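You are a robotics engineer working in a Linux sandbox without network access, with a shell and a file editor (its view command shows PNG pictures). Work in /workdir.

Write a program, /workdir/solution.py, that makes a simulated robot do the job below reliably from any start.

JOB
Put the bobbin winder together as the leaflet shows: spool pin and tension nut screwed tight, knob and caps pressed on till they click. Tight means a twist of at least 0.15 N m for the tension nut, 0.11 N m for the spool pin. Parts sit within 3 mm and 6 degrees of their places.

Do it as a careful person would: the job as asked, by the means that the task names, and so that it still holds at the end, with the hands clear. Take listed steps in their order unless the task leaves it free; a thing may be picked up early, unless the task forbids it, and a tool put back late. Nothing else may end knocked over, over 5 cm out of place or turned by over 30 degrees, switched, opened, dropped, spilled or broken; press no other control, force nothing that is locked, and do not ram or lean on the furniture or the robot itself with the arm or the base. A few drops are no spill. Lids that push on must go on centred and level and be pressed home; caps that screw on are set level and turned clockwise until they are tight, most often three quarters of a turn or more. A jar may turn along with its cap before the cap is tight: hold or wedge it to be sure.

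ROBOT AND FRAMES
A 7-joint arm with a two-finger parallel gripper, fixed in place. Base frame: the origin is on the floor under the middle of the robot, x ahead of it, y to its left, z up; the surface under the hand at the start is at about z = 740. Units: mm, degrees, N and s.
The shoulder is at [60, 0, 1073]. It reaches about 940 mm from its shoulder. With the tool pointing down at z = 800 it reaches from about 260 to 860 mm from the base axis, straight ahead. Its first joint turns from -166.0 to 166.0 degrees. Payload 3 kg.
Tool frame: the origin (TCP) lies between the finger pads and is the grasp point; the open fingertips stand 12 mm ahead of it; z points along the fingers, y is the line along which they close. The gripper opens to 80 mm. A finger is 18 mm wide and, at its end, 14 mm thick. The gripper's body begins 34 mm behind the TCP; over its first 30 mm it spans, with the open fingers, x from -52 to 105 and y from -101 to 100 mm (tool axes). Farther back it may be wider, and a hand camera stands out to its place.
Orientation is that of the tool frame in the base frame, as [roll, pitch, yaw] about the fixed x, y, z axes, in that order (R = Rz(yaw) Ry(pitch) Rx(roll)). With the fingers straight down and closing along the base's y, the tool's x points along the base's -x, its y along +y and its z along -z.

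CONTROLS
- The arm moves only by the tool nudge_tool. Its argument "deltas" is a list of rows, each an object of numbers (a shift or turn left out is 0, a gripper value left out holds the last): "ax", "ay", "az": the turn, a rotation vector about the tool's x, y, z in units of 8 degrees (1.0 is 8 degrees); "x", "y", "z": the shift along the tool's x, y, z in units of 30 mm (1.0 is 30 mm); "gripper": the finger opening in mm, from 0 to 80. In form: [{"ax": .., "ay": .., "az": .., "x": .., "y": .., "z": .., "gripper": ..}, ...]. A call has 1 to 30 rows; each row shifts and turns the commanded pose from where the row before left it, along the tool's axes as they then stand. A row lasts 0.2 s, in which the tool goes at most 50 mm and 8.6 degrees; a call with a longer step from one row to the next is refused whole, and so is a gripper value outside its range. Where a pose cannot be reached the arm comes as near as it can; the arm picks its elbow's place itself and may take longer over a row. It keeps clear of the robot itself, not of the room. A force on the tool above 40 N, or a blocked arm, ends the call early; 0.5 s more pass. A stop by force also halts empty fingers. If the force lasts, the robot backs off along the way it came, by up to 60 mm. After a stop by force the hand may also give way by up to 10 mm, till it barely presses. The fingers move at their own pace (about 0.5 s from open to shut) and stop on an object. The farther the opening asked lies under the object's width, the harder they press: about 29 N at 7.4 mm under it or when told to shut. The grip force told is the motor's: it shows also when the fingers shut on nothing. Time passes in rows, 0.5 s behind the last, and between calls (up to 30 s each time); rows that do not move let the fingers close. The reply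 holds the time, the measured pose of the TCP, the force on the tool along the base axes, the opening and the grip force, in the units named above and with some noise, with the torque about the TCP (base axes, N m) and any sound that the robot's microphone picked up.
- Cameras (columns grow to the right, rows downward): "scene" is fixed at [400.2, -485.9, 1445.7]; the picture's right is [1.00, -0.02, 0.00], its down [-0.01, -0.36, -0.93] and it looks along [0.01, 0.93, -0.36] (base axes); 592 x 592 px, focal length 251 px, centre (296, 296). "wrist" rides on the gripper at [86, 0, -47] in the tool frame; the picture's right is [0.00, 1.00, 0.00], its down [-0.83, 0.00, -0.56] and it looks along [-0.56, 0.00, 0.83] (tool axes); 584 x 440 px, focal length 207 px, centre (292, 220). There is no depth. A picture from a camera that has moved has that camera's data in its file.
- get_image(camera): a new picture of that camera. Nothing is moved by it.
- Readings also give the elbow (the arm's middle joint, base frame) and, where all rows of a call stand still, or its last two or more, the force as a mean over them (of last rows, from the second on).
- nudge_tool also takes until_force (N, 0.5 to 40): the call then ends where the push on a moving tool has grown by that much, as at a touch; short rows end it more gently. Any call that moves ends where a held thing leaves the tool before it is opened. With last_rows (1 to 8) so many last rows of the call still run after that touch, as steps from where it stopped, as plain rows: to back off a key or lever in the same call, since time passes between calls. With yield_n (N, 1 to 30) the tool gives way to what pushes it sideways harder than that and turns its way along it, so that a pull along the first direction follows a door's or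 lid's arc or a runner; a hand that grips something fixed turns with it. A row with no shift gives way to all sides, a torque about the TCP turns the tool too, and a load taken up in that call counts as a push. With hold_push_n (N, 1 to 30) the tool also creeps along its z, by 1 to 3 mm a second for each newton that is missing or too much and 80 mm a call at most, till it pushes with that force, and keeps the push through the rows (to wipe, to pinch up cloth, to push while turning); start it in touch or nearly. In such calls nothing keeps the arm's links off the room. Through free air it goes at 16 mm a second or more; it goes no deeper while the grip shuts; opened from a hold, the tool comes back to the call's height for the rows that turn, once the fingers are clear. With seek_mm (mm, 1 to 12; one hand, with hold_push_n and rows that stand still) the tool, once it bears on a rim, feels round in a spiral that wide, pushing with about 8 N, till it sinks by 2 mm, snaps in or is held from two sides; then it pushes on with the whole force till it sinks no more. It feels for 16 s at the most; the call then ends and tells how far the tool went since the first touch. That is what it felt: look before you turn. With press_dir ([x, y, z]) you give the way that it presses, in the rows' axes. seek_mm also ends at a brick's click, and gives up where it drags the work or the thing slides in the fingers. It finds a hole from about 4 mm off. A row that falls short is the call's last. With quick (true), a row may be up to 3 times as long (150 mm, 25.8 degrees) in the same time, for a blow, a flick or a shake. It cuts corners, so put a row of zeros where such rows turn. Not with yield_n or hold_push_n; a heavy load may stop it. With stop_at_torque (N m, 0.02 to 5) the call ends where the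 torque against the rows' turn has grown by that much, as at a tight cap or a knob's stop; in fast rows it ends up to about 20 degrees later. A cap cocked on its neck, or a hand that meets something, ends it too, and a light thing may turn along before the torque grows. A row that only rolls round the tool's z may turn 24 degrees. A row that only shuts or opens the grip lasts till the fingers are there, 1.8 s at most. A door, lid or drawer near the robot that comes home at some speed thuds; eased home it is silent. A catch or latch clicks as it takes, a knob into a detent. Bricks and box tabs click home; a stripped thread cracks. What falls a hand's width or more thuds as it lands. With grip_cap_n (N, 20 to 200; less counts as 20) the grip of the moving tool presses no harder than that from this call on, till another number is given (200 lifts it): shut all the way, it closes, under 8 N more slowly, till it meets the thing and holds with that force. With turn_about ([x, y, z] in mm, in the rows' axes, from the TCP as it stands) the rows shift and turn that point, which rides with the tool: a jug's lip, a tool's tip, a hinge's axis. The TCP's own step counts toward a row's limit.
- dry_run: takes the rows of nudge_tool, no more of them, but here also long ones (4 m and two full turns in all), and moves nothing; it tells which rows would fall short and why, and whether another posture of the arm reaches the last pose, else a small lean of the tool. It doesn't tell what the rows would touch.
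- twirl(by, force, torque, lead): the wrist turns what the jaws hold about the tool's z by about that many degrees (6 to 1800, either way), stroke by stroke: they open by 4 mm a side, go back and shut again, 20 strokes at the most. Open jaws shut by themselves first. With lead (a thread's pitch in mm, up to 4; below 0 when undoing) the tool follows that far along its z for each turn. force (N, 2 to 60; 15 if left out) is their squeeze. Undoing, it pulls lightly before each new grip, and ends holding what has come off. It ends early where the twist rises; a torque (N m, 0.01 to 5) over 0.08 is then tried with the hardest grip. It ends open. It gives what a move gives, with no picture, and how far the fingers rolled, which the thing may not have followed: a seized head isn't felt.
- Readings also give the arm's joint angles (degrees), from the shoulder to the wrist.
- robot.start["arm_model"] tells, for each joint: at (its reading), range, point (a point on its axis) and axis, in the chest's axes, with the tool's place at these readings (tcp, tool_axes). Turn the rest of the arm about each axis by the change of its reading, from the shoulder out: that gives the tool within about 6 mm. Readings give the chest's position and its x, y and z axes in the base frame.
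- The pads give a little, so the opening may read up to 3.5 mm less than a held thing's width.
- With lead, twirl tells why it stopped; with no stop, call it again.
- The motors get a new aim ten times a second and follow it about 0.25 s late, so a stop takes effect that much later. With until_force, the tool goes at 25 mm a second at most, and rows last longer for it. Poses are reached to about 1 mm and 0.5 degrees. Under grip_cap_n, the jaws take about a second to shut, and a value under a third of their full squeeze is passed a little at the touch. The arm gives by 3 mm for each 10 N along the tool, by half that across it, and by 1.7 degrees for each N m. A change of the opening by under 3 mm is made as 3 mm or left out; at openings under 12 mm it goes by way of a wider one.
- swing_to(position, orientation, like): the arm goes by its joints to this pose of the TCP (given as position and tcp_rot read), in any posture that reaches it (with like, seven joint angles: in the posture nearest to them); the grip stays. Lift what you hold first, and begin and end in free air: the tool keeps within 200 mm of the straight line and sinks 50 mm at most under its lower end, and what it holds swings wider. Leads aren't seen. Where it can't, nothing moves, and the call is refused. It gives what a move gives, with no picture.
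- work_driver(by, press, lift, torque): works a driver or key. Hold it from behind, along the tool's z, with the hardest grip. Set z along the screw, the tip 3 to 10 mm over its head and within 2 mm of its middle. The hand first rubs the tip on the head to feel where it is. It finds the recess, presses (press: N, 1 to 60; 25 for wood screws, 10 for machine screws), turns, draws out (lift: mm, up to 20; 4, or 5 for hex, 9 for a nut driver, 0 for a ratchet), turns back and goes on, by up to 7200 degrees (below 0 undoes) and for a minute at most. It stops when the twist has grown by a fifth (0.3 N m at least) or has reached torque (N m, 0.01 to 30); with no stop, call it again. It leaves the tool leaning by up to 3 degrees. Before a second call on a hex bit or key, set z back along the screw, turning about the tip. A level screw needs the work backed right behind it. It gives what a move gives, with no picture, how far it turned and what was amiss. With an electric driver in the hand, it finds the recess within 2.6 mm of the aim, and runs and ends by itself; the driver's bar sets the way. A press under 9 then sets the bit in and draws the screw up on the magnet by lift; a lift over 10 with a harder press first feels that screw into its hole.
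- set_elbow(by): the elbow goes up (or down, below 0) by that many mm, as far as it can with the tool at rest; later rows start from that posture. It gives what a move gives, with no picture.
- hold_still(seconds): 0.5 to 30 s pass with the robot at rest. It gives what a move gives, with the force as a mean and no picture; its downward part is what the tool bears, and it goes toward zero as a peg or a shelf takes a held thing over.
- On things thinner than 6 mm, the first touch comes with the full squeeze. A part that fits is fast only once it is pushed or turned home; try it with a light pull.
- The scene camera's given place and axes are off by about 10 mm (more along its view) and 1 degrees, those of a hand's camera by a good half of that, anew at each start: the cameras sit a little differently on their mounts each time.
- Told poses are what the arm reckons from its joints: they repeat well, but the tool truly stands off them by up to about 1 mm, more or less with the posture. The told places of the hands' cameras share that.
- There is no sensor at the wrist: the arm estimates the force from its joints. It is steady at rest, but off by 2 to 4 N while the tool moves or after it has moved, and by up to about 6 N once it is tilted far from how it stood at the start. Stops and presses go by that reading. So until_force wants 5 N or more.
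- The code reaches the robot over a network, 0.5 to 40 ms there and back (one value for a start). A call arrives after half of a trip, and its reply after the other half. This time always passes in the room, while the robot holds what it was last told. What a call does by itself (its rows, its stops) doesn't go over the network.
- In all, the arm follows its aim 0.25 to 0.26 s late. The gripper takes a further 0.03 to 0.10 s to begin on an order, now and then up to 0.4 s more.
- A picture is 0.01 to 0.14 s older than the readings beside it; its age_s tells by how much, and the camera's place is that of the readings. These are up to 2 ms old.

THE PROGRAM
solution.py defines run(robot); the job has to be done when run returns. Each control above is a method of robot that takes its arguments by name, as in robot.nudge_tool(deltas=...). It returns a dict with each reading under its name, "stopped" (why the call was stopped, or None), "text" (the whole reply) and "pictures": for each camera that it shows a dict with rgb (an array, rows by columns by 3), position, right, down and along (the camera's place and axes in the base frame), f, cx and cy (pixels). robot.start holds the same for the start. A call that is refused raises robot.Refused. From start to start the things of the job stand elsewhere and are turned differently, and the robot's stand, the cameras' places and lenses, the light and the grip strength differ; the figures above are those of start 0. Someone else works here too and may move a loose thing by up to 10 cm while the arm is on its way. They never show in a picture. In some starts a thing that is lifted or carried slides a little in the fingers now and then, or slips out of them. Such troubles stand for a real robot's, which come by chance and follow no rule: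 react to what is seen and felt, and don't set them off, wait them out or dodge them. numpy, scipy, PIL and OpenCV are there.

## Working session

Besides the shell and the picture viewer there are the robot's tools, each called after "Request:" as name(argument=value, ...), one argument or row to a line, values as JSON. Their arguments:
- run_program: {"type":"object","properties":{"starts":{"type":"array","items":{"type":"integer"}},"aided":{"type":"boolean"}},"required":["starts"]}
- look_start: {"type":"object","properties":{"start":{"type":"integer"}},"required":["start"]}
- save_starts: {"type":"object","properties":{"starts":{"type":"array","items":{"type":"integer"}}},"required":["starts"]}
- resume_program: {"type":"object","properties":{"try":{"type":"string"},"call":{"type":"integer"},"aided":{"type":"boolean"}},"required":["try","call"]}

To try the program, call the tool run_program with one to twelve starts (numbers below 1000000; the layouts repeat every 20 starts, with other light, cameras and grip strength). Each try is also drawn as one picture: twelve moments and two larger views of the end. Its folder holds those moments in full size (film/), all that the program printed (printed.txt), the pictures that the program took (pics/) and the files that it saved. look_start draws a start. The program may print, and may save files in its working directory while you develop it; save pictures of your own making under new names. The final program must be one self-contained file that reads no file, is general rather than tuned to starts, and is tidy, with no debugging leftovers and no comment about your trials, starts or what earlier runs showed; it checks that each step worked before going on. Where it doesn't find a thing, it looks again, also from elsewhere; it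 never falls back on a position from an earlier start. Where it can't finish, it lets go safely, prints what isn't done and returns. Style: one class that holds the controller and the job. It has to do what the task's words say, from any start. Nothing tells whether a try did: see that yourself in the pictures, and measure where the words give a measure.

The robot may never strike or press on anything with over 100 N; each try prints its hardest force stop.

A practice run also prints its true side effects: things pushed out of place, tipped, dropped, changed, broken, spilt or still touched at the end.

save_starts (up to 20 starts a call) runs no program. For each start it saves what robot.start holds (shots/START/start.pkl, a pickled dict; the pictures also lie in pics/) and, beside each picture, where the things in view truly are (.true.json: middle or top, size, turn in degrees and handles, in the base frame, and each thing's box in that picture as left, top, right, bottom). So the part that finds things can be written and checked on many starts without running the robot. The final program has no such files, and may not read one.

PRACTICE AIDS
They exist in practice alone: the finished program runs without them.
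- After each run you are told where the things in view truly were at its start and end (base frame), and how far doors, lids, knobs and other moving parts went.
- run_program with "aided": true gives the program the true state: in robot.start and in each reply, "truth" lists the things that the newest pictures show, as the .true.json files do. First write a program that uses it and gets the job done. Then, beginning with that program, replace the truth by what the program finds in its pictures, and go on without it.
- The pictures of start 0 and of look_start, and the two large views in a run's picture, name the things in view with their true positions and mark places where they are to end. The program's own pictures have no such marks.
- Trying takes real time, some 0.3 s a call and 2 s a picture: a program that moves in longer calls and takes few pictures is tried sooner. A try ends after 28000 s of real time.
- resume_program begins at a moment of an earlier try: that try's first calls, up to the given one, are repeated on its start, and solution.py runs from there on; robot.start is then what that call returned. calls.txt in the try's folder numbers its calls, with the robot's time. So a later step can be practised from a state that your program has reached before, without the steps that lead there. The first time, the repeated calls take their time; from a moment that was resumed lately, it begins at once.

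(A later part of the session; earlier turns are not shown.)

View /workdir/v/m1.png

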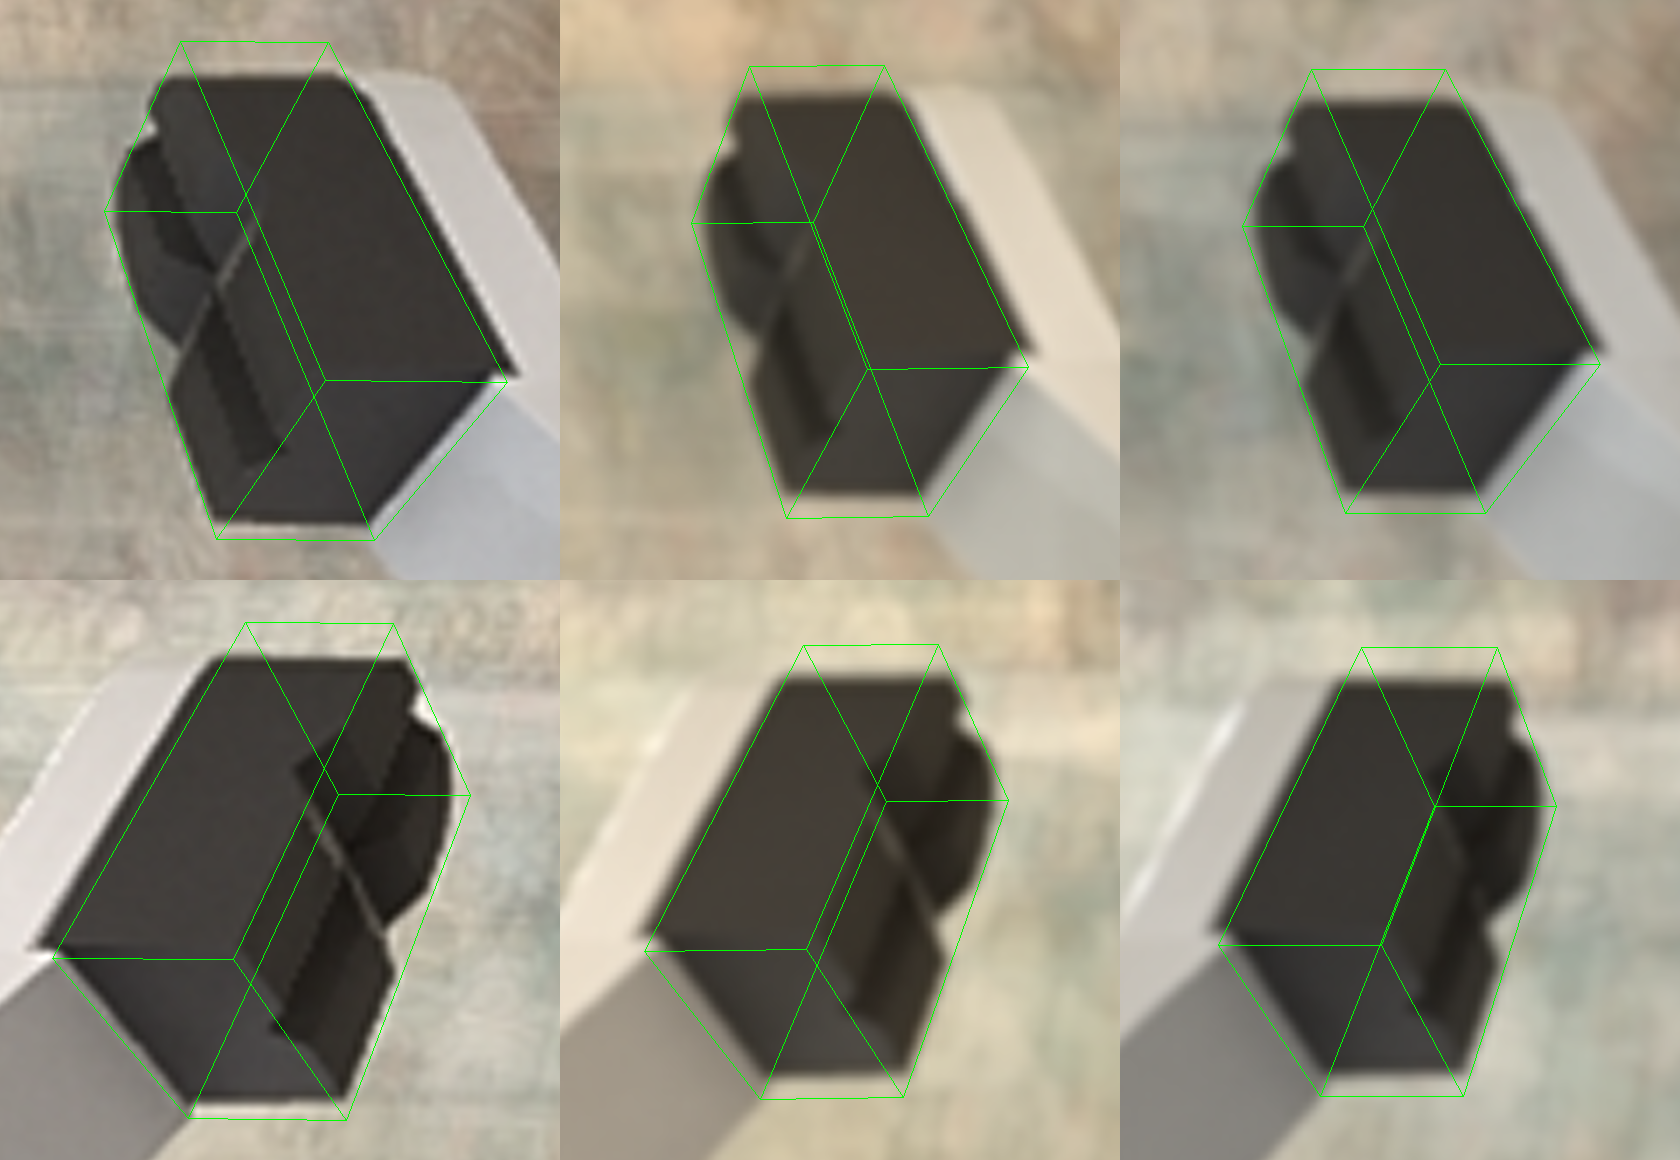

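Request:
run_program(
  starts=[41,43,44,45,46,47,48,49,50],
  aided=true,
)

```text
start 41: the program ran to its end; ended at 37 s after 36 calls; force stops 0; side effects: none; picture: runs/007_start41/film.png
truly, at the start (base frame, mm): drive wheel middle [474.0, 339.0, 761.0], turned -45.0 degrees; winder spindle middle [346.0, 255.0, 768.0], turned -45.0 degrees; steel bobbin middle [330.0, 208.0, 752.0], turned -54.0 degrees; tension disc middle [325.0, 516.0, 760.0], turned -45.0 degrees; tension disc middle [364.0, 477.0, 760.0], turned -45.0 degrees; tension spring middle [213.0, 571.0, 755.0], turned 112.0 degrees; spool felt middle [407.0, 434.0, 760.0], turned -45.0 degrees; orange spool middle [170.0, 719.0, 755.0], turned 26.0 degrees; hub cap middle [369.0, 147.0, 747.0], turned 75.0 degrees; crank knob middle [300.0, 274.0, 757.0], turned 14.0 degrees; tension nut middle [113.0, 470.0, 755.0], turned 180.0 degrees; spool pin middle [252.0, 589.0, 756.0], turned -102.0 degrees; spool cap middle [192.0, 329.0, 747.0], turned 164.0 degrees; green bobbin middle [-69.0, 614.0, 745.0], turned 135.0 degrees; yellow bobbin middle [-25.0, 658.0, 745.0], turned 135.0 degrees; blue bobbin middle [-113.0, 658.0, 745.0], turned 135.0 degrees
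truly, at the end (base frame, mm): drive wheel middle [474.0, 339.0, 761.0], turned -45.0 degrees; winder spindle middle [346.0, 255.0, 768.0], turned -45.0 degrees; steel bobbin middle [330.0, 208.0, 752.0], turned -54.0 degrees; tension disc middle [325.0, 516.0, 760.0], turned -45.0 degrees; tension disc middle [364.0, 477.0, 760.0], turned -45.0 degrees; tension spring middle [213.0, 571.0, 755.0], turned 112.0 degrees; spool felt middle [407.0, 434.0, 760.0], turned -45.0 degrees; orange spool middle [170.0, 719.0, 755.0], turned 26.0 degrees; hub cap middle [369.0, 147.0, 747.0], turned 75.0 degrees; crank knob middle [300.0, 274.0, 757.0], turned 14.0 degrees; tension nut middle [113.0, 470.0, 755.0], turned 180.0 degrees; spool pin middle [252.0, 589.0, 756.0], turned -102.0 degrees; winder base middle [279.0, 414.0, 789.0], turned -45.0 degrees; work board middle [368.0, 502.0, 749.0], turned -45.0 degrees; winder leaflet middle [455.0, 590.0, 881.0], turned -45.0 degrees; green spool middle [64.0, 747.0, 762.0], turned 135.0 degrees

start 43: the program ran to its end; ended at 36 s after 36 calls; force stops 0; side effects: none; picture: runs/007_start43/film.png
truly, at the start (base frame, mm): drive wheel middle [509.0, 375.0, 761.0], turned -45.0 degrees; winder spindle middle [346.0, 295.0, 768.0], turned 95.0 degrees; tension disc middle [361.0, 552.0, 760.0], turned -45.0 degrees; tension disc middle [400.0, 513.0, 760.0], turned -45.0 degrees; spool felt middle [442.0, 469.0, 760.0], turned -45.0 degrees; orange spool middle [151.0, 584.0, 770.0], turned -34.0 degrees; hub cap middle [409.0, 193.0, 751.0], turned 75.0 degrees; crank knob middle [428.0, 336.0, 764.0], turned 135.0 degrees; spool pin middle [154.0, 521.0, 756.0], turned -172.0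 degrees; folded green t-shirt middle [640.0, 173.0, 771.0], turned -44.0 degrees; winder base middle [315.0, 449.0, 789.0], turned -45.0 degrees; folded grey t-shirt middle [644.0, 183.0, 750.0], turned -46.0 degrees; work board middle [403.0, 537.0, 749.0], turned -45.0 degrees; winder leaflet middle [491.0, 625.0, 881.0], turned -45.0 degrees
truly, at the end (base frame, mm): drive wheel middle [509.0, 375.0, 761.0], turned -45.0 degrees; winder spindle middle [346.0, 295.0, 768.0], turned 95.0 degrees; tension disc middle [361.0, 552.0, 760.0], turned -45.0 degrees; tension disc middle [400.0, 513.0, 760.0], turned -45.0 degrees; tension spring middle [227.0, 558.0, 755.0], turned -168.0 degrees; spool felt middle [442.0, 469.0, 760.0], turned -45.0 degrees; orange spool middle [151.0, 584.0, 770.0], turned -34.0 degrees; crank knob middle [428.0, 336.0, 764.0], turned 135.0 degrees; tension nut middle [289.0, 644.0, 755.0], turned -139.0 degrees; spool pin middle [154.0, 521.0, 756.0], turned -172.0 degrees; winder base middle [315.0, 449.0, 789.0], turned -45.0 degrees; work board middle [403.0, 537.0, 749.0], turned -45.0 degrees; winder leaflet middle [491.0, 625.0, 881.0], turned -45.0 degrees; green spool middle [100.0, 783.0, 762.0], turned 135.0 degrees; thread wax middle [55.0, 738.0, 750.0], turned 135.0 degrees; folded green t-shirt middle [640.0, 173.0, 771.0], turned -44.0 degrees

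start 44: the program ran to its end; ended at 37 s after 36 calls; force stops 0; side effects: none; picture: runs/007_start44/film.png
truly, at the start (base frame, mm): drive wheel middle [509.0, 304.0, 761.0], turned -45.0 degrees; winder spindle middle [382.0, 219.0, 768.0], turned -45.0 degrees; steel bobbin middle [408.0, 138.0, 753.0], turned 134.0 degrees; tension disc middle [361.0, 481.0, 760.0], turned -45.0 degrees; tension disc middle [400.0, 442.0, 760.0], turned -45.0 degrees; spool felt middle [442.0, 398.0, 760.0], turned -45.0 degrees; orange spool middle [44.0, 475.0, 762.0], turned -28.0 degrees; hub cap middle [296.0, 266.0, 755.0], turned 62.0 degrees; crank knob middle [428.0, 265.0, 764.0], turned 135.0 degrees; tension nut middle [214.0, 512.0, 755.0], turned 108.0 degrees; spool pin middle [284.0, 570.0, 756.0], turned -92.0 degrees; spool cap middle [252.0, 308.0, 755.0], turned 124.0 degrees; folded green t-shirt middle [640.0, 103.0, 771.0], turned -44.0 degrees; folded grey t-shirt middle [644.0, 113.0, 750.0], turned -46.0 degrees; winder base middle [315.0, 378.0, 789.0], turned -45.0 degrees
truly, at the end (base frame, mm): drive wheel middle [509.0, 304.0, 761.0], turned -45.0 degrees; winder spindle middle [382.0, 219.0, 768.0], turned -45.0 degrees; tension disc middle [361.0, 481.0, 760.0], turned -45.0 degrees; tension disc middle [400.0, 442.0, 760.0], turned -45.0 degrees; tension spring middle [332.0, 541.0, 755.0], turned 34.0 degrees; spool felt middle [442.0, 398.0, 760.0], turned -45.0 degrees; orange spool middle [44.0, 475.0, 762.0], turned -28.0 degrees; hub cap middle [296.0, 266.0, 755.0], turned 62.0 degrees; crank knob middle [428.0, 265.0, 764.0], turned 135.0 degrees; tension nut middle [214.0, 512.0, 755.0],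 turned 108.0 degrees; spool pin middle [284.0, 570.0, 756.0], turned -92.0 degrees; spool cap middle [252.0, 308.0, 755.0], turned 124.0 degrees; winder base middle [315.0, 378.0, 789.0], turned -45.0 degrees; work board middle [403.0, 467.0, 749.0], turned -45.0 degrees; winder leaflet middle [491.0, 554.0, 881.0], turned -45.0 degrees; green spool middle [100.0, 712.0, 762.0], turned 135.0 degrees

start 45: the program ran to its end; ended at 39 s after 36 calls; force stops 0; side effects: none; picture: runs/007_start45/film.png
truly, at the start (base frame, mm): drive wheel middle [615.0, 410.0, 761.0], turned -45.0 degrees; winder spindle middle [401.0, 384.0, 768.0], turned 71.0 degrees; steel bobbin middle [482.0, 289.0, 753.0], turned 30.0 degrees; tension disc middle [467.0, 587.0, 760.0], turned -45.0 degrees; tension disc middle [506.0, 548.0, 760.0], turned -45.0 degrees; tension spring middle [404.0, 654.0, 755.0], turned -51.0 degrees; spool felt middle [548.0, 504.0, 760.0], turned -45.0 degrees; orange spool middle [299.0, 629.0, 770.0], turned 39.0 degrees; hub cap middle [437.0, 322.0, 755.0], turned -41.0 degrees; crank knob middle [285.0, 575.0, 757.0], turned 16.0 degrees; tension nut middle [234.0, 545.0, 755.0], turned 168.0 degrees; spool pin middle [361.0, 658.0, 786.0], turned 135.0 degrees; spool cap middle [317.0, 713.0, 755.0], turned -45.0 degrees; winder base middle [421.0, 484.0, 789.0], turned -45.0 degrees; work board middle [509.0, 573.0, 749.0], turned -45.0 degrees
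truly, at the end (base frame, mm): drive wheel middle [615.0, 410.0, 761.0], turned -45.0 degrees; winder spindle middle [401.0, 384.0, 768.0], turned 71.0 degrees; steel bobbin middle [482.0, 289.0, 753.0], turned 30.0 degrees; tension disc middle [467.0, 587.0, 760.0], turned -45.0 degrees; tension disc middle [506.0, 548.0, 760.0], turned -45.0 degrees; tension spring middle [404.0, 654.0, 755.0], turned -51.0 degrees; spool felt middle [548.0, 504.0, 760.0], turned -45.0 degrees; orange spool middle [299.0, 629.0, 770.0], turned 39.0 degrees; crank knob middle [285.0, 575.0, 757.0], turned 16.0 degrees; tension nut middle [234.0, 545.0, 755.0], turned 168.0 degrees; spool pin middle [361.0, 658.0, 786.0], turned 135.0 degrees; spool cap middle [317.0, 713.0, 755.0], turned -45.0 degrees; winder base middle [421.0, 484.0, 789.0], turned -45.0 degrees; work board middle [509.0, 573.0, 749.0], turned -45.0 degrees; winder leaflet middle [597.0, 660.0, 881.0], turned -45.0 degrees; green spool middle [206.0, 818.0, 762.0], turned 135.0 degrees

start 46: the program ran to its end; ended at 36 s after 36 calls; force stops 0; side effects: none; picture: runs/007_start46/film.png
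truly, at the start (base frame, mm): drive wheel middle [438.0, 375.0, 761.0], turned -45.0 degrees; winder spindle middle [290.0, 279.0, 768.0], turned -99.0 degrees; steel bobbin middle [207.0, 318.0, 745.0], turned 16.0 degrees; tension disc middle [290.0, 552.0, 760.0], turned -45.0 degrees; tension disc middle [329.0, 513.0, 760.0], turned -45.0 degrees; tension spring middle [216.0, 619.0, 755.0], turned -36.0 degrees; spool felt middle [371.0, 469.0, 760.0], turned -45.0 degrees; orange spool middle [180.0, 667.0, 770.0], turned 57.0 degrees; hub cap middle [389.0, 290.0, 755.0], turned 135.0 degrees; crank knob middle [188.0, 385.0, 757.0], turned -140.0 degrees; tension nut middle [118.0, 459.0, 755.0], turned 52.0 degrees; spool pin middle [70.0, 494.0, 756.0], turned -138.0 degrees; spool cap middle [127.0, 651.0, 755.0], turned 104.0 degrees; winder base middle [244.0, 449.0, 789.0], turned -45.0 degrees; work board middle [332.0, 537.0, 749.0], turned -45.0 degrees
truly, at the end (base frame, mm): drive wheel middle [438.0, 375.0, 761.0], turned -45.0 degrees; winder spindle middle [290.0, 279.0, 768.0], turned -99.0 degrees; steel bobbin middle [207.0, 318.0, 745.0], turned 16.0 degrees; tension disc middle [290.0, 552.0, 760.0], turned -45.0 degrees; tension disc middle [329.0, 513.0, 760.0], turned -45.0 degrees; tension spring middle [216.0, 619.0, 755.0], turned -36.0 degrees; spool felt middle [371.0, 469.0, 760.0], turned -45.0 degrees; orange spool middle [180.0, 667.0, 770.0], turned 57.0 degrees; hub cap middle [389.0, 290.0, 755.0], turned 135.0 degrees; crank knob middle [188.0, 385.0, 757.0], turned -140.0 degrees; tension nut middle [118.0, 459.0, 755.0], turned 52.0 degrees; spool pin middle [70.0, 494.0, 756.0], turned -138.0 degrees; spool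 cap middle [127.0, 651.0, 755.0], turned 104.0 degrees; winder base middle [244.0, 449.0, 789.0], turned -45.0 degrees; work board middle [332.0, 537.0, 749.0], turned -45.0 degrees; winder leaflet middle [420.0, 625.0, 881.0], turned -45.0 degrees

start 47: the program ran to its end; ended at 36 s after 36 calls; force stops 0; side effects: none; picture: runs/007_start47/film.png
truly, at the start (base frame, mm): drive wheel middle [474.0, 410.0, 761.0], turned -45.0 degrees; winder spindle middle [346.0, 325.0, 768.0], turned -45.0 degrees; steel bobbin middle [378.0, 209.0, 745.0], turned 168.0 degrees; tension disc middle [325.0, 587.0, 760.0], turned -45.0 degrees; tension disc middle [364.0, 548.0, 760.0], turned -45.0 degrees; tension spring middle [255.0, 673.0, 755.0], turned 38.0 degrees; spool felt middle [407.0, 504.0, 760.0], turned -45.0 degrees; orange spool middle [107.0, 487.0, 762.0], turned 115.0 degrees; hub cap middle [203.0, 418.0, 755.0], turned 103.0 degrees; crank knob middle [197.0, 602.0, 757.0], turned -147.0 degrees; tension nut middle [128.0, 545.0, 755.0], turned 156.0 degrees; spool pin middle [263.0, 633.0, 756.0], turned 139.0 degrees; spool cap middle [226.0, 371.0, 747.0], turned -126.0 degrees; winder base middle [279.0, 484.0, 789.0], turned -45.0 degrees; work board middle [368.0, 573.0, 749.0], turned -45.0 degrees; winder leaflet middle [455.0, 660.0, 881.0], turned -45.0 degrees
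truly, at the end (base frame, mm): drive wheel middle [474.0, 410.0, 761.0], turned -45.0 degrees; winder spindle middle [346.0, 325.0, 768.0], turned -45.0 degrees; tension disc middle [325.0, 587.0, 760.0], turned -45.0 degrees; tension disc middle [364.0, 548.0, 760.0], turned -45.0 degrees; tension spring middle [255.0, 673.0, 755.0], turned 38.0 degrees; spool felt middle [407.0, 504.0, 760.0], turned -45.0 degrees; orange spool middle [107.0, 487.0, 762.0], turned 115.0 degrees; hub cap middle [203.0, 418.0, 755.0], turned 103.0 degrees; crank knob middle [197.0, 602.0, 757.0], turned -147.0 degrees; tension nut middle [128.0, 545.0, 755.0], turned 156.0 degrees; spool pin middle [263.0, 633.0, 756.0], turned 139.0 degrees; spool cap middle [226.0, 371.0, 747.0], turned -126.0 degrees; winder base middle [279.0, 484.0, 789.0], turned -45.0 degrees; work board middle [368.0, 573.0, 749.0], turned -45.0 degrees; winder leaflet middle [455.0, 660.0, 881.0], turned -45.0 degrees; folded green t-shirt middle [604.0, 209.0, 771.0], turned -44.0 degrees

start 48: the program ran to its end; ended at 36 s after 36 calls; force stops 0; side effects: none; picture: runs/007_start48/film.png
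truly, at the start (base frame, mm): drive wheel middle [509.0, 445.0, 761.0], turned -45.0 degrees; winder spindle middle [369.0, 345.0, 768.0], turned -79.0 degrees; steel bobbin middle [296.0, 396.0, 753.0], turned -52.0 degrees; tension disc middle [361.0, 622.0, 760.0], turned -45.0 degrees; tension disc middle [400.0, 583.0, 760.0], turned -45.0 degrees; tension spring middle [252.0, 708.0, 755.0], turned -57.0 degrees; spool felt middle [442.0, 540.0, 760.0], turned -45.0 degrees; orange spool middle [241.0, 750.0, 770.0], turned -129.0 degrees; hub cap middle [260.0, 436.0, 755.0], turned 80.0 degrees; crank knob middle [428.0, 407.0, 764.0], turned 135.0 degrees; tension nut middle [221.0, 651.0, 755.0], turned 11.0 degrees; spool pin middle [159.0, 566.0, 756.0], turned 96.0 degrees; spool cap middle [149.0, 709.0, 752.0], turned -155.0 degrees; green bobbin middle [-34.0, 720.0, 745.0], turned 135.0 degrees; yellow bobbin middle [11.0, 764.0, 745.0], turned 135.0 degrees; blue bobbin middle [-78.0, 764.0, 745.0], turned 135.0 degrees
truly, at the end (base frame, mm): drive wheel middle [509.0, 445.0, 761.0], turned -45.0 degrees; winder spindle middle [369.0, 345.0, 768.0], turned -79.0 degrees; steel bobbin middle [296.0, 396.0, 753.0], turned -52.0 degrees; tension disc middle [361.0, 622.0, 760.0], turned -45.0 degrees; tension disc middle [400.0, 583.0, 760.0], turned -45.0 degrees; tension spring middle [252.0, 708.0, 755.0], turned -57.0 degrees; spool felt middle [442.0, 540.0, 760.0], turned -45.0 degrees; orange spool middle [241.0, 750.0, 770.0], turned -129.0 degrees; hub cap middle [260.0, 436.0, 755.0], turned 80.0 degrees; crank knob middle [428.0, 407.0, 764.0], turned 135.0 degrees; tension nut middle [221.0, 651.0, 755.0], turned 11.0 degrees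; spool pin middle [159.0, 566.0, 756.0], turned 96.0 degrees; spool cap middle [149.0, 709.0, 752.0], turned -155.0 degrees; winder base middle [315.0, 520.0, 789.0], turned -45.0 degrees; work board middle [403.0, 608.0, 749.0], turned -45.0 degrees; winder leaflet middle [491.0, 696.0, 881.0], turned -45.0 degrees

start 49: the program ran to its end; ended at 38 s after 36 calls; force stops 0; side effects: none; picture: runs/007_start49/film.png
truly, at the start (base frame, mm): drive wheel middle [651.0, 304.0, 761.0], turned -45.0 degrees; winder spindle middle [466.0, 248.0, 768.0], turned 64.0 degrees; steel bobbin middle [565.0, 119.0, 745.0], turned -7.0 degrees; tension disc middle [502.0, 481.0, 760.0], turned -45.0 degrees; tension disc middle [541.0, 442.0, 760.0], turned -45.0 degrees; tension spring middle [334.0, 445.0, 755.0], turned 126.0 degrees; spool felt middle [585.0, 399.0, 760.0], turned -45.0 degrees; orange spool middle [356.0, 594.0, 770.0], turned -131.0 degrees; hub cap middle [601.0, 219.0, 755.0], turned 135.0 degrees; crank knob middle [492.0, 214.0, 757.0], turned -109.0 degrees; tension nut middle [357.0, 528.0, 755.0], turned 75.0 degrees; spool pin middle [449.0, 505.0, 756.0], turned 145.0 degrees; spool cap middle [243.0, 503.0, 755.0], turned -52.0 degrees; folded green t-shirt middle [781.0, 103.0, 771.0], turned -44.0 degrees; folded grey t-shirt middle [785.0, 113.0, 750.0], turned -46.0 degrees; winder base middle [456.0, 378.0, 789.0], turned -45.0 degrees
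truly, at the end (base frame, mm): drive wheel middle [651.0, 304.0, 761.0], turned -45.0 degrees; winder spindle middle [466.0, 248.0, 768.0], turned 64.0 degrees; tension disc middle [502.0, 481.0, 760.0], turned -45.0 degrees; tension disc middle [541.0, 442.0, 760.0], turned -45.0 degrees; tension spring middle [334.0, 445.0, 755.0], turned 126.0 degrees; spool felt middle [585.0, 399.0, 760.0], turned -45.0 degrees; orange spool middle [356.0, 594.0, 770.0], turned -131.0 degrees; hub cap middle [601.0, 219.0, 755.0], turned 135.0 degrees; crank knob middle [492.0, 214.0, 757.0], turned -109.0 degrees; tension nut middle [357.0, 528.0, 755.0], turned 75.0 degrees; spool pin middle [449.0, 505.0, 756.0], turned 145.0 degrees; spool cap middle [243.0, 503.0, 755.0], turned -52.0 degrees; winder base middle [456.0, 378.0, 789.0], turned -45.0 degrees; work board middle [544.0, 467.0, 749.0], turned -45.0 degrees; winder leaflet middle [632.0, 554.0, 881.0], turned -45.0 degrees; green spool middle [241.0, 712.0, 762.0], turned 135.0 degrees

start 50: the program ran to its end; ended at 36 s after 36 calls; force stops 0; side effects: none; picture: runs/007_start50/film.png
truly, at the start (base frame, mm): drive wheel middle [544.0, 339.0, 761.0], turned -45.0 degrees; winder spindle middle [417.0, 255.0, 768.0], turned -45.0 degrees; steel bobbin middle [385.0, 202.0, 745.0], turned -17.0 degrees; tension disc middle [396.0, 516.0, 760.0], turned -45.0 degrees; tension disc middle [435.0, 477.0, 760.0], turned -45.0 degrees; spool felt middle [477.0, 434.0, 760.0], turned -45.0 degrees; orange spool middle [119.0, 499.0, 770.0], turned 98.0 degrees; hub cap middle [318.0, 277.0, 747.0], turned 108.0 degrees; crank knob middle [463.0, 301.0, 764.0], turned 135.0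 degrees; tension nut middle [241.0, 402.0, 755.0], turned -63.0 degrees; spool pin middle [192.0, 504.0, 756.0], turned -140.0 degrees; spool cap middle [172.0, 579.0, 755.0], turned -94.0 degrees; folded green t-shirt middle [675.0, 138.0, 771.0], turned -44.0 degrees; folded grey t-shirt middle [679.0, 148.0, 750.0], turned -46.0 degrees; winder base middle [350.0, 414.0, 789.0], turned -45.0 degrees
truly, at the end (base frame, mm): drive wheel middle [544.0, 339.0, 761.0], turned -45.0 degrees; winder spindle middle [417.0, 255.0, 768.0], turned -45.0 degrees; tension disc middle [396.0, 516.0, 760.0], turned -45.0 degrees; tension disc middle [435.0, 477.0, 760.0], turned -45.0 degrees; tension spring middle [350.0, 562.0, 755.0], turned -45.0 degrees; spool felt middle [477.0, 434.0, 760.0], turned -45.0 degrees; orange spool middle [119.0, 499.0, 770.0], turned 98.0 degrees; crank knob middle [463.0, 301.0, 764.0], turned 135.0 degrees; tension nut middle [241.0, 402.0, 755.0], turned -63.0 degrees; spool pin middle [192.0, 504.0, 756.0], turned -140.0 degrees; spool cap middle [172.0, 579.0, 755.0], turned -94.0 degrees; winder base middle [350.0, 414.0, 789.0], turned -45.0 degrees; work board middle [438.0, 502.0, 749.0], turned -45.0 degrees; winder leaflet middle [526.0, 590.0, 881.0], turned -45.0 degrees; green spool middle [135.0, 747.0, 762.0], turned 135.0 degrees; thread wax middle [91.0, 703.0, 750.0], turned 135.0 degrees
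```

Request:
run_program(
  starts=[51,52,53,54,55,56,57,58,60],
  aided=true,
)

```text
start 51: the program ran to its end; ended at 37 s after 36 calls; force stops 0; side effects: none; picture: runs/008_start51/film.png
truly, at the start (base frame, mm): drive wheel middle [544.0, 410.0, 761.0], turned -45.0 degrees; winder spindle middle [417.0, 325.0, 768.0], turned -45.0 degrees; steel bobbin middle [454.0, 284.0, 753.0], turned -45.0 degrees; tension disc middle [396.0, 587.0, 760.0], turned -45.0 degrees; tension disc middle [435.0, 548.0, 760.0], turned -45.0 degrees; tension spring middle [326.0, 674.0, 755.0], turned 56.0 degrees; spool felt middle [477.0, 504.0, 760.0], turned -45.0 degrees; orange spool middle [288.0, 706.0, 770.0], turned -162.0 degrees; hub cap middle [568.0, 329.0, 747.0], turned 145.0 degrees; crank knob middle [365.0, 613.0, 757.0], turned 145.0 degrees; tension nut middle [269.0, 598.0, 755.0], turned -47.0 degrees; spool pin middle [195.0, 559.0, 756.0], turned 140.0 degrees; spool cap middle [307.0, 371.0, 753.0], turned -119.0 degrees; folded green t-shirt middle [675.0, 209.0, 771.0], turned -44.0 degrees; folded grey t-shirt middle [679.0, 219.0, 750.0], turned -46.0 degrees
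truly, at the end (base frame, mm): drive wheel middle [544.0, 410.0, 761.0], turned -45.0 degrees; winder spindle middle [417.0, 325.0, 768.0], turned -45.0 degrees; steel bobbin middle [454.0, 284.0, 753.0], turned -45.0 degrees; tension disc middle [396.0, 587.0, 760.0], turned -45.0 degrees; tension disc middle [435.0, 548.0, 760.0], turned -45.0 degrees; tension spring middle [326.0, 674.0, 755.0], turned 56.0 degrees; spool felt middle [477.0, 504.0, 760.0], turned -45.0 degrees; orange spool middle [288.0, 706.0, 770.0], turned -162.0 degrees; hub cap middle [568.0, 329.0, 747.0], turned 145.0 degrees; crank knob middle [365.0, 613.0, 757.0], turned 145.0 degrees; tension nut middle [269.0, 598.0, 755.0], turned -47.0 degrees; spool pin middle [195.0, 559.0, 756.0], turned 140.0 degrees; spool cap middle [307.0, 371.0, 753.0], turned -119.0 degrees; winder base middle [350.0, 484.0, 789.0], turned -45.0 degrees; work board middle [438.0, 573.0, 749.0], turned -45.0 degrees; winder leaflet middle [526.0, 660.0, 881.0], turned -45.0 degrees

start 52: the program ran to its end; ended at 37 s after 36 calls; force stops 0; side effects: none; picture: runs/008_start52/film.png
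truly, at the start (base frame, mm): drive wheel middle [509.0, 304.0, 761.0], turned -45.0 degrees; winder spindle middle [299.0, 268.0, 768.0], turned 171.0 degrees; steel bobbin middle [387.0, 161.0, 753.0], turned 78.0 degrees; tension disc middle [361.0, 481.0, 760.0], turned -45.0 degrees; tension disc middle [400.0, 442.0, 760.0], turned -45.0 degrees; tension spring middle [198.0, 458.0, 755.0], turned -18.0 degrees; spool felt middle [442.0, 398.0, 760.0], turned -45.0 degrees; orange spool middle [193.0, 323.0, 766.0], turned -52.0 degrees; hub cap middle [333.0, 187.0, 747.0], turned 96.0 degrees; crank knob middle [428.0, 265.0, 764.0], turned 135.0 degrees; tension nut middle [234.0, 513.0, 755.0], turned -98.0 degrees; spool pin middle [166.0, 435.0, 756.0], turned 3.0 degrees; spool cap middle [231.0, 593.0, 755.0], turned -25.0 degrees; green bobbin middle [-34.0, 578.0, 745.0], turned 135.0 degrees; yellow bobbin middle [11.0, 623.0, 745.0], turned 135.0 degrees; thread wax middle [55.0, 668.0, 750.0], turned 135.0 degrees
truly, at the end (base frame, mm): drive wheel middle [509.0, 304.0, 761.0], turned -45.0 degrees; winder spindle middle [299.0, 268.0, 768.0], turned 171.0 degrees; tension disc middle [361.0, 481.0, 760.0], turned -45.0 degrees; tension disc middle [400.0, 442.0, 760.0], turned -45.0 degrees; tension spring middle [198.0, 458.0, 755.0], turned -18.0 degrees; spool felt middle [442.0, 398.0, 760.0], turned -45.0 degrees; crank knob middle [428.0, 265.0, 764.0], turned 135.0 degrees; tension nut middle [234.0, 513.0, 755.0], turned -98.0 degrees; spool pin middle [166.0, 435.0, 756.0], turned 3.0 degrees; spool cap middle [231.0, 593.0, 755.0], turned -25.0 degrees; winder base middle [315.0, 378.0, 789.0], turned -45.0 degrees; work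 board middle [403.0, 467.0, 749.0], turned -45.0 degrees; winder leaflet middle [491.0, 554.0, 881.0], turned -45.0 degrees; green spool middle [100.0, 712.0, 762.0], turned 135.0 degrees; thread wax middle [55.0, 668.0, 750.0], turned 135.0 degrees; yellow bobbin middle [11.0, 623.0, 745.0], turned 135.0 degrees

start 53: the program ran to its end; ended at 36 s after 36 calls; force stops 0; side effects: none; picture: runs/008_start53/film.png
truly, at the start (base frame, mm): drive wheel middle [509.0, 304.0, 761.0], turned -45.0 degrees; winder spindle middle [353.0, 218.0, 768.0], turned 132.0 degrees; steel bobbin middle [279.0, 238.0, 745.0], turned -142.0 degrees; tension disc middle [361.0, 481.0, 760.0], turned -45.0 degrees; tension disc middle [400.0, 442.0, 760.0], turned -45.0 degrees; tension spring middle [270.0, 584.0, 755.0], turned -166.0 degrees; spool felt middle [442.0, 398.0, 760.0], turned -45.0 degrees; orange spool middle [127.0, 452.0, 770.0], turned -1.0 degrees; hub cap middle [494.0, 185.0, 747.0], turned -52.0 degrees; crank knob middle [313.0, 266.0, 757.0], turned 6.0 degrees; tension nut middle [190.0, 480.0, 755.0], turned -1.0 degrees; spool pin middle [294.0, 526.0, 756.0], turned 53.0 degrees; spool cap middle [255.0, 281.0, 753.0], turned -9.0 degrees; green bobbin middle [-34.0, 578.0, 745.0], turned 135.0 degrees; yellow bobbin middle [11.0, 623.0, 745.0], turned 135.0 degrees; blue bobbin middle [-78.0, 622.0, 745.0], turned 135.0 degrees
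truly, at the end (base frame, mm): drive wheel middle [509.0, 304.0, 761.0], turned -45.0 degrees; winder spindle middle [353.0, 218.0, 768.0], turned 132.0 degrees; steel bobbin middle [279.0, 238.0, 745.0], turned -142.0 degrees; tension disc middle [361.0, 481.0, 760.0], turned -45.0 degrees; tension disc middle [400.0, 442.0, 760.0], turned -45.0 degrees; tension spring middle [270.0, 584.0, 755.0], turned -166.0 degrees; spool felt middle [442.0, 398.0, 760.0], turned -45.0 degrees; orange spool middle [127.0, 452.0, 770.0], turned -1.0 degrees; hub cap middle [494.0, 185.0, 747.0], turned -52.0 degrees; crank knob middle [313.0, 266.0, 757.0], turned 6.0 degrees; tension nut middle [190.0, 480.0, 755.0], turned -1.0 degrees; spool pin middle [294.0, 526.0, 756.0], turned 53.0 degrees; spool cap middle [255.0, 281.0, 753.0], turned -9.0 degrees; winder base middle [315.0, 378.0, 789.0], turned -45.0 degrees; work board middle [403.0, 467.0, 749.0], turned -45.0 degrees; winder leaflet middle [491.0, 554.0, 881.0], turned -45.0 degrees

start 54: the program ran to its end; ended at 36 s after 36 calls; force stops 0; side effects: none; picture: runs/008_start54/film.png
truly, at the start (base frame, mm): drive wheel middle [509.0, 304.0, 761.0], turned -45.0 degrees; winder spindle middle [382.0, 219.0, 768.0], turned -45.0 degrees; steel bobbin middle [410.0, 118.0, 745.0], turned 81.0 degrees; tension disc middle [361.0, 481.0, 760.0], turned -45.0 degrees; tension disc middle [400.0, 442.0, 760.0], turned -45.0 degrees; tension spring middle [215.0, 358.0, 755.0], turned -132.0 degrees; spool felt middle [442.0, 398.0, 760.0], turned -45.0 degrees; orange spool middle [214.0, 585.0, 770.0], turned -165.0 degrees; hub cap middle [231.0, 302.0, 751.0], turned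 -80.0 degrees; crank knob middle [428.0, 265.0, 764.0], turned 135.0 degrees; tension nut middle [310.0, 509.0, 755.0], turned -127.0 degrees; spool pin middle [258.0, 517.0, 756.0], turned -39.0 degrees; spool cap middle [185.0, 541.0, 755.0], turned 32.0 degrees; winder base middle [315.0, 378.0, 789.0], turned -45.0 degrees; work board middle [403.0, 467.0, 749.0], turned -45.0 degrees; winder leaflet middle [491.0, 554.0, 881.0], turned -45.0 degrees
truly, at the end (base frame, mm): drive wheel middle [509.0, 304.0, 761.0], turned -45.0 degrees; winder spindle middle [382.0, 219.0, 768.0], turned -45.0 degrees; tension disc middle [361.0, 481.0, 760.0], turned -45.0 degrees; tension disc middle [400.0, 442.0, 760.0], turned -45.0 degrees; tension spring middle [215.0, 358.0, 755.0], turned -132.0 degrees; spool felt middle [442.0, 398.0, 760.0], turned -45.0 degrees; orange spool middle [214.0, 585.0, 770.0], turned -165.0 degrees; crank knob middle [428.0, 265.0, 764.0], turned 135.0 degrees; tension nut middle [310.0, 509.0, 755.0], turned -127.0 degrees; spool pin middle [258.0, 517.0, 756.0], turned -39.0 degrees; spool cap middle [185.0, 541.0, 755.0], turned 32.0 degrees; winder base middle [315.0, 378.0, 789.0], turned -45.0 degrees; work board middle [403.0, 467.0, 749.0], turned -45.0 degrees; winder leaflet middle [491.0, 554.0, 881.0], turned -45.0 degrees; green spool middle [100.0, 712.0, 762.0], turned 135.0 degrees; thread wax middle [55.0, 668.0, 750.0], turned 135.0 degrees

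start 55: the program ran to its end; ended at 37 s after 36 calls; force stops 0; side effects: none; picture: runs/008_start55/film.png
truly, at the start (base frame, mm): drive wheel middle [615.0, 339.0, 761.0], turned -45.0 degrees; winder spindle middle [488.0, 255.0, 768.0], turned -45.0 degrees; steel bobbin middle [467.0, 194.0, 745.0], turned 94.0 degrees; tension disc middle [467.0, 516.0, 760.0], turned -45.0 degrees; tension disc middle [506.0, 477.0, 760.0], turned -45.0 degrees; tension spring middle [425.0, 525.0, 755.0], turned -118.0 degrees; spool felt middle [548.0, 434.0, 760.0], turned -45.0 degrees; orange spool middle [395.0, 303.0, 770.0], turned 103.0 degrees; hub cap middle [526.0, 147.0, 747.0], turned -5.0 degrees; crank knob middle [534.0, 301.0, 764.0], turned 135.0 degrees; tension nut middle [295.0, 517.0, 755.0], turned 56.0 degrees; spool pin middle [385.0, 619.0, 756.0], turned 173.0 degrees; spool cap middle [283.0, 648.0, 747.0], turned -28.0 degrees; green bobbin middle [72.0, 614.0, 745.0], turned 135.0 degrees; blue bobbin middle [28.0, 658.0, 745.0], turned 135.0 degrees; yellow bobbin middle [117.0, 658.0, 745.0], turned 135.0 degrees
truly, at the end (base frame, mm): drive wheel middle [615.0, 339.0, 761.0], turned -45.0 degrees; winder spindle middle [488.0, 255.0, 768.0], turned -45.0 degrees; steel bobbin middle [467.0, 194.0, 745.0], turned 94.0 degrees; tension disc middle [467.0, 516.0, 760.0], turned -45.0 degrees; tension disc middle [506.0, 477.0, 760.0], turned -45.0 degrees; tension spring middle [425.0, 525.0, 755.0], turned -118.0 degrees; spool felt middle [548.0, 434.0, 760.0], turned -45.0 degrees; orange spool middle [395.0, 303.0, 770.0], turned 103.0 degrees; hub cap middle [526.0, 147.0, 747.0], turned -5.0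 degrees; crank knob middle [534.0, 301.0, 764.0], turned 135.0 degrees; tension nut middle [295.0, 517.0, 755.0], turned 56.0 degrees; spool pin middle [385.0, 619.0, 756.0], turned 173.0 degrees; spool cap middle [283.0, 648.0, 747.0], turned -28.0 degrees; winder base middle [421.0, 414.0, 789.0], turned -45.0 degrees; work board middle [509.0, 502.0, 749.0], turned -45.0 degrees; winder leaflet middle [597.0, 590.0, 881.0], turned -45.0 degrees

start 56: the program ran to its end; ended at 35 s after 36 calls; force stops 0; side effects: none; picture: runs/008_start56/film.png
truly, at the start (base frame, mm): drive wheel middle [525.0, -145.0, 761.0], turned -90.0 degrees; winder spindle middle [355.0, 64.0, 768.0], turned -141.0 degrees; steel bobbin middle [340.0, -154.0, 753.0], turned -112.0 degrees; tension disc middle [545.0, 85.0, 760.0], turned -90.0 degrees; tension disc middle [545.0, 30.0, 760.0], turned -90.0 degrees; tension spring middle [566.0, 138.0, 755.0], turned 134.0 degrees; spool felt middle [544.0, -31.0, 760.0], turned -90.0 degrees; orange spool middle [526.0, 309.0, 762.0], turned 106.0 degrees; hub cap middle [328.0, -90.0, 752.0], turned 25.0 degrees; crank knob middle [440.0, -115.0, 764.0], turned 90.0 degrees; tension nut middle [351.0, 3.0, 755.0], turned -171.0 degrees; spool pin middle [468.0, 181.0, 756.0], turned -31.0 degrees; spool cap middle [416.0, 275.0, 755.0], turned 154.0 degrees; winder base middle [440.0, 45.0, 789.0], turned -90.0 degrees; winder leaflet middle [689.0, 45.0, 881.0], turned -90.0 degrees; work board middle [565.0, 45.0, 749.0], turned -90.0 degrees
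truly, at the end (base frame, mm): drive wheel middle [525.0, -145.0, 761.0], turned -90.0 degrees; winder spindle middle [355.0, 64.0, 768.0], turned -141.0 degrees; steel bobbin middle [340.0, -154.0, 753.0], turned -112.0 degrees; tension disc middle [545.0, 85.0, 760.0], turned -90.0 degrees; tension disc middle [545.0, 30.0, 760.0], turned -90.0 degrees; tension spring middle [566.0, 138.0, 755.0], turned 134.0 degrees; spool felt middle [544.0, -31.0, 760.0], turned -90.0 degrees; orange spool middle [526.0, 309.0, 762.0], turned 106.0 degrees; hub cap middle [328.0, -90.0, 752.0], turned 25.0 degrees; crank knob middle [440.0, -115.0, 764.0], turned 90.0 degrees; tension nut middle [351.0, 3.0, 755.0], turned -171.0 degrees; spool pin middle [468.0, 181.0, 756.0], turned -31.0 degrees; spool cap middle [416.0, 275.0, 755.0], turned 154.0 degrees; winder base middle [440.0, 45.0, 789.0], turned -90.0 degrees; work board middle [565.0, 45.0, 749.0], turned -90.0 degrees; winder leaflet middle [689.0, 45.0, 881.0], turned -90.0 degrees

start 57: the program ran to its end; ended at 37 s after 36 calls; force stops 0; side effects: none; picture: runs/008_start57/film.png
truly, at the start (base frame, mm): drive wheel middle [615.0, 269.0, 761.0], turned -45.0 degrees; winder spindle middle [465.0, 181.0, 768.0], turned 149.0 degrees; steel bobbin middle [480.0, 122.0, 750.0], turned 152.0 degrees; tension disc middle [467.0, 445.0, 760.0], turned -45.0 degrees; tension disc middle [506.0, 407.0, 760.0], turned -45.0 degrees; tension spring middle [422.0, 518.0, 755.0], turned 5.0 degrees; spool felt middle [548.0, 363.0, 760.0], turned -45.0 degrees; orange spool middle [156.0, 450.0, 762.0], turned -84.0 degrees; hub cap middle [321.0, 282.0, 751.0], turned 118.0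 degrees; crank knob middle [435.0, 211.0, 757.0], turned -50.0 degrees; tension nut middle [272.0, 369.0, 755.0], turned -37.0 degrees; spool pin middle [353.0, 500.0, 756.0], turned 85.0 degrees; spool cap middle [295.0, 517.0, 755.0], turned 115.0 degrees; green bobbin middle [72.0, 543.0, 745.0], turned 135.0 degrees; yellow bobbin middle [117.0, 588.0, 745.0], turned 135.0 degrees; blue bobbin middle [28.0, 587.0, 745.0], turned 135.0 degrees
truly, at the end (base frame, mm): drive wheel middle [615.0, 269.0, 761.0], turned -45.0 degrees; winder spindle middle [465.0, 181.0, 768.0], turned 149.0 degrees; tension disc middle [467.0, 445.0, 760.0], turned -45.0 degrees; tension disc middle [506.0, 407.0, 760.0], turned -45.0 degrees; tension spring middle [422.0, 518.0, 755.0], turned 5.0 degrees; spool felt middle [548.0, 363.0, 760.0], turned -45.0 degrees; orange spool middle [156.0, 450.0, 762.0], turned -84.0 degrees; hub cap middle [321.0, 282.0, 751.0], turned 118.0 degrees; crank knob middle [435.0, 211.0, 757.0], turned -50.0 degrees; tension nut middle [272.0, 369.0, 755.0], turned -37.0 degrees; spool pin middle [353.0, 500.0, 756.0], turned 85.0 degrees; spool cap middle [295.0, 517.0, 755.0], turned 115.0 degrees; winder base middle [421.0, 343.0, 789.0], turned -45.0 degrees; work board middle [509.0, 431.0, 749.0], turned -45.0 degrees; winder leaflet middle [597.0, 519.0, 881.0], turned -45.0 degrees; green spool middle [206.0, 677.0, 762.0], turned 135.0 degrees

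start 58: the program ran to its end; ended at 39 s after 36 calls; force stops 0; side effects: none; picture: runs/008_start58/film.png
truly, at the start (base frame, mm): drive wheel middle [580.0, 375.0, 761.0], turned -45.0 degrees; winder spindle middle [453.0, 290.0, 768.0], turned -45.0 degrees; steel bobbin middle [324.0, 337.0, 745.0], turned 64.0 degrees; tension disc middle [431.0, 552.0, 760.0], turned -45.0 degrees; tension disc middle [470.0, 513.0, 760.0], turned -45.0 degrees; spool felt middle [513.0, 469.0, 760.0], turned -45.0 degrees; orange spool middle [156.0, 469.0, 755.0], turned 130.0 degrees; hub cap middle [395.0, 277.0, 751.0], turned -149.0 degrees; crank knob middle [318.0, 400.0, 757.0], turned -99.0 degrees; spool pin middle [325.0, 622.0, 786.0], turned 135.0 degrees; folded green t-shirt middle [710.0, 173.0, 771.0], turned -44.0 degrees; folded grey t-shirt middle [715.0, 183.0, 750.0], turned -46.0 degrees; winder base middle [385.0, 449.0, 789.0], turned -45.0 degrees
truly, at the end (base frame, mm): drive wheel middle [580.0, 375.0, 761.0], turned -45.0 degrees; winder spindle middle [453.0, 290.0, 768.0], turned -45.0 degrees; steel bobbin middle [324.0, 337.0, 745.0], turned 64.0 degrees; tension disc middle [431.0, 552.0, 760.0], turned -45.0 degrees; tension disc middle [470.0, 513.0, 760.0], turned -45.0 degrees; tension spring middle [243.0, 546.0, 755.0], turned 18.0 degrees; spool felt middle [513.0, 469.0, 760.0], turned -45.0 degrees; orange spool middle [156.0, 469.0, 755.0], turned 130.0 degrees; hub cap middle [395.0, 277.0, 751.0], turned -149.0 degrees; crank knob middle [318.0, 400.0, 757.0], turned -99.0 degrees; tension nut middle [276.0, 566.0, 755.0], turned 135.0 degrees; spool pin middle [325.0, 622.0, 786.0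], turned 135.0 degrees; spool cap middle [252.0, 670.0, 753.0], turned -31.0 degrees; winder base middle [385.0, 449.0, 789.0], turned -45.0 degrees; work board middle [474.0, 537.0, 749.0], turned -45.0 degrees; winder leaflet middle [561.0, 625.0, 881.0], turned -45.0 degrees

start 60: the program ran to its end; ended at 37 s after 36 calls; force stops 0; side effects: none; picture: runs/008_start60/film.png
truly, at the start (base frame, mm): drive wheel middle [544.0, 269.0, 761.0], turned -45.0 degrees; winder spindle middle [417.0, 184.0, 768.0], turned -45.0 degrees; steel bobbin middle [265.0, 295.0, 753.0], turned 166.0 degrees; tension disc middle [396.0, 445.0, 760.0], turned -45.0 degrees; tension disc middle [435.0, 407.0, 760.0], turned -45.0 degrees; tension spring middle [240.0, 429.0, 755.0], turned -136.0 degrees; spool felt middle [477.0, 363.0, 760.0], turned -45.0 degrees; orange spool middle [165.0, 306.0, 755.0], turned -47.0 degrees; hub cap middle [347.0, 173.0, 747.0], turned -78.0 degrees; crank knob middle [463.0, 230.0, 764.0], turned 135.0 degrees; tension nut middle [255.0, 478.0, 755.0], turned -111.0 degrees; spool pin middle [207.0, 399.0, 756.0], turned -138.0 degrees; spool cap middle [152.0, 518.0, 747.0], turned 56.0 degrees; green bobbin middle [1.0, 543.0, 745.0], turned 135.0 degrees; yellow bobbin middle [46.0, 588.0, 745.0], turned 135.0 degrees; blue bobbin middle [-42.0, 587.0, 745.0], turned 135.0 degrees
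truly, at the end (base frame, mm): drive wheel middle [544.0, 269.0, 761.0], turned -45.0 degrees; winder spindle middle [417.0, 184.0, 768.0], turned -45.0 degrees; steel bobbin middle [265.0, 295.0, 753.0], turned 166.0 degrees; tension disc middle [396.0, 445.0, 760.0], turned -45.0 degrees; tension disc middle [435.0, 407.0, 760.0], turned -45.0 degrees; tension spring middle [240.0, 429.0, 755.0], turned -136.0 degrees; spool felt middle [477.0, 363.0, 760.0], turned -45.0 degrees; orange spool middle [165.0, 306.0, 755.0], turned -47.0 degrees; crank knob middle [463.0, 230.0, 764.0], turned 135.0 degrees; tension nut middle [255.0, 478.0, 755.0], turned -111.0 degrees; spool pin middle [207.0, 399.0, 756.0], turned -138.0 degrees; spool cap middle [152.0, 518.0, 747.0], turned 56.0 degrees; winder base middle [350.0, 343.0, 789.0], turned -45.0 degrees; work board middle [438.0, 431.0, 749.0], turned -45.0 degrees; winder leaflet middle [526.0, 519.0, 881.0], turned -45.0 degrees; green spool middle [135.0, 677.0, 762.0], turned 135.0 degrees
```

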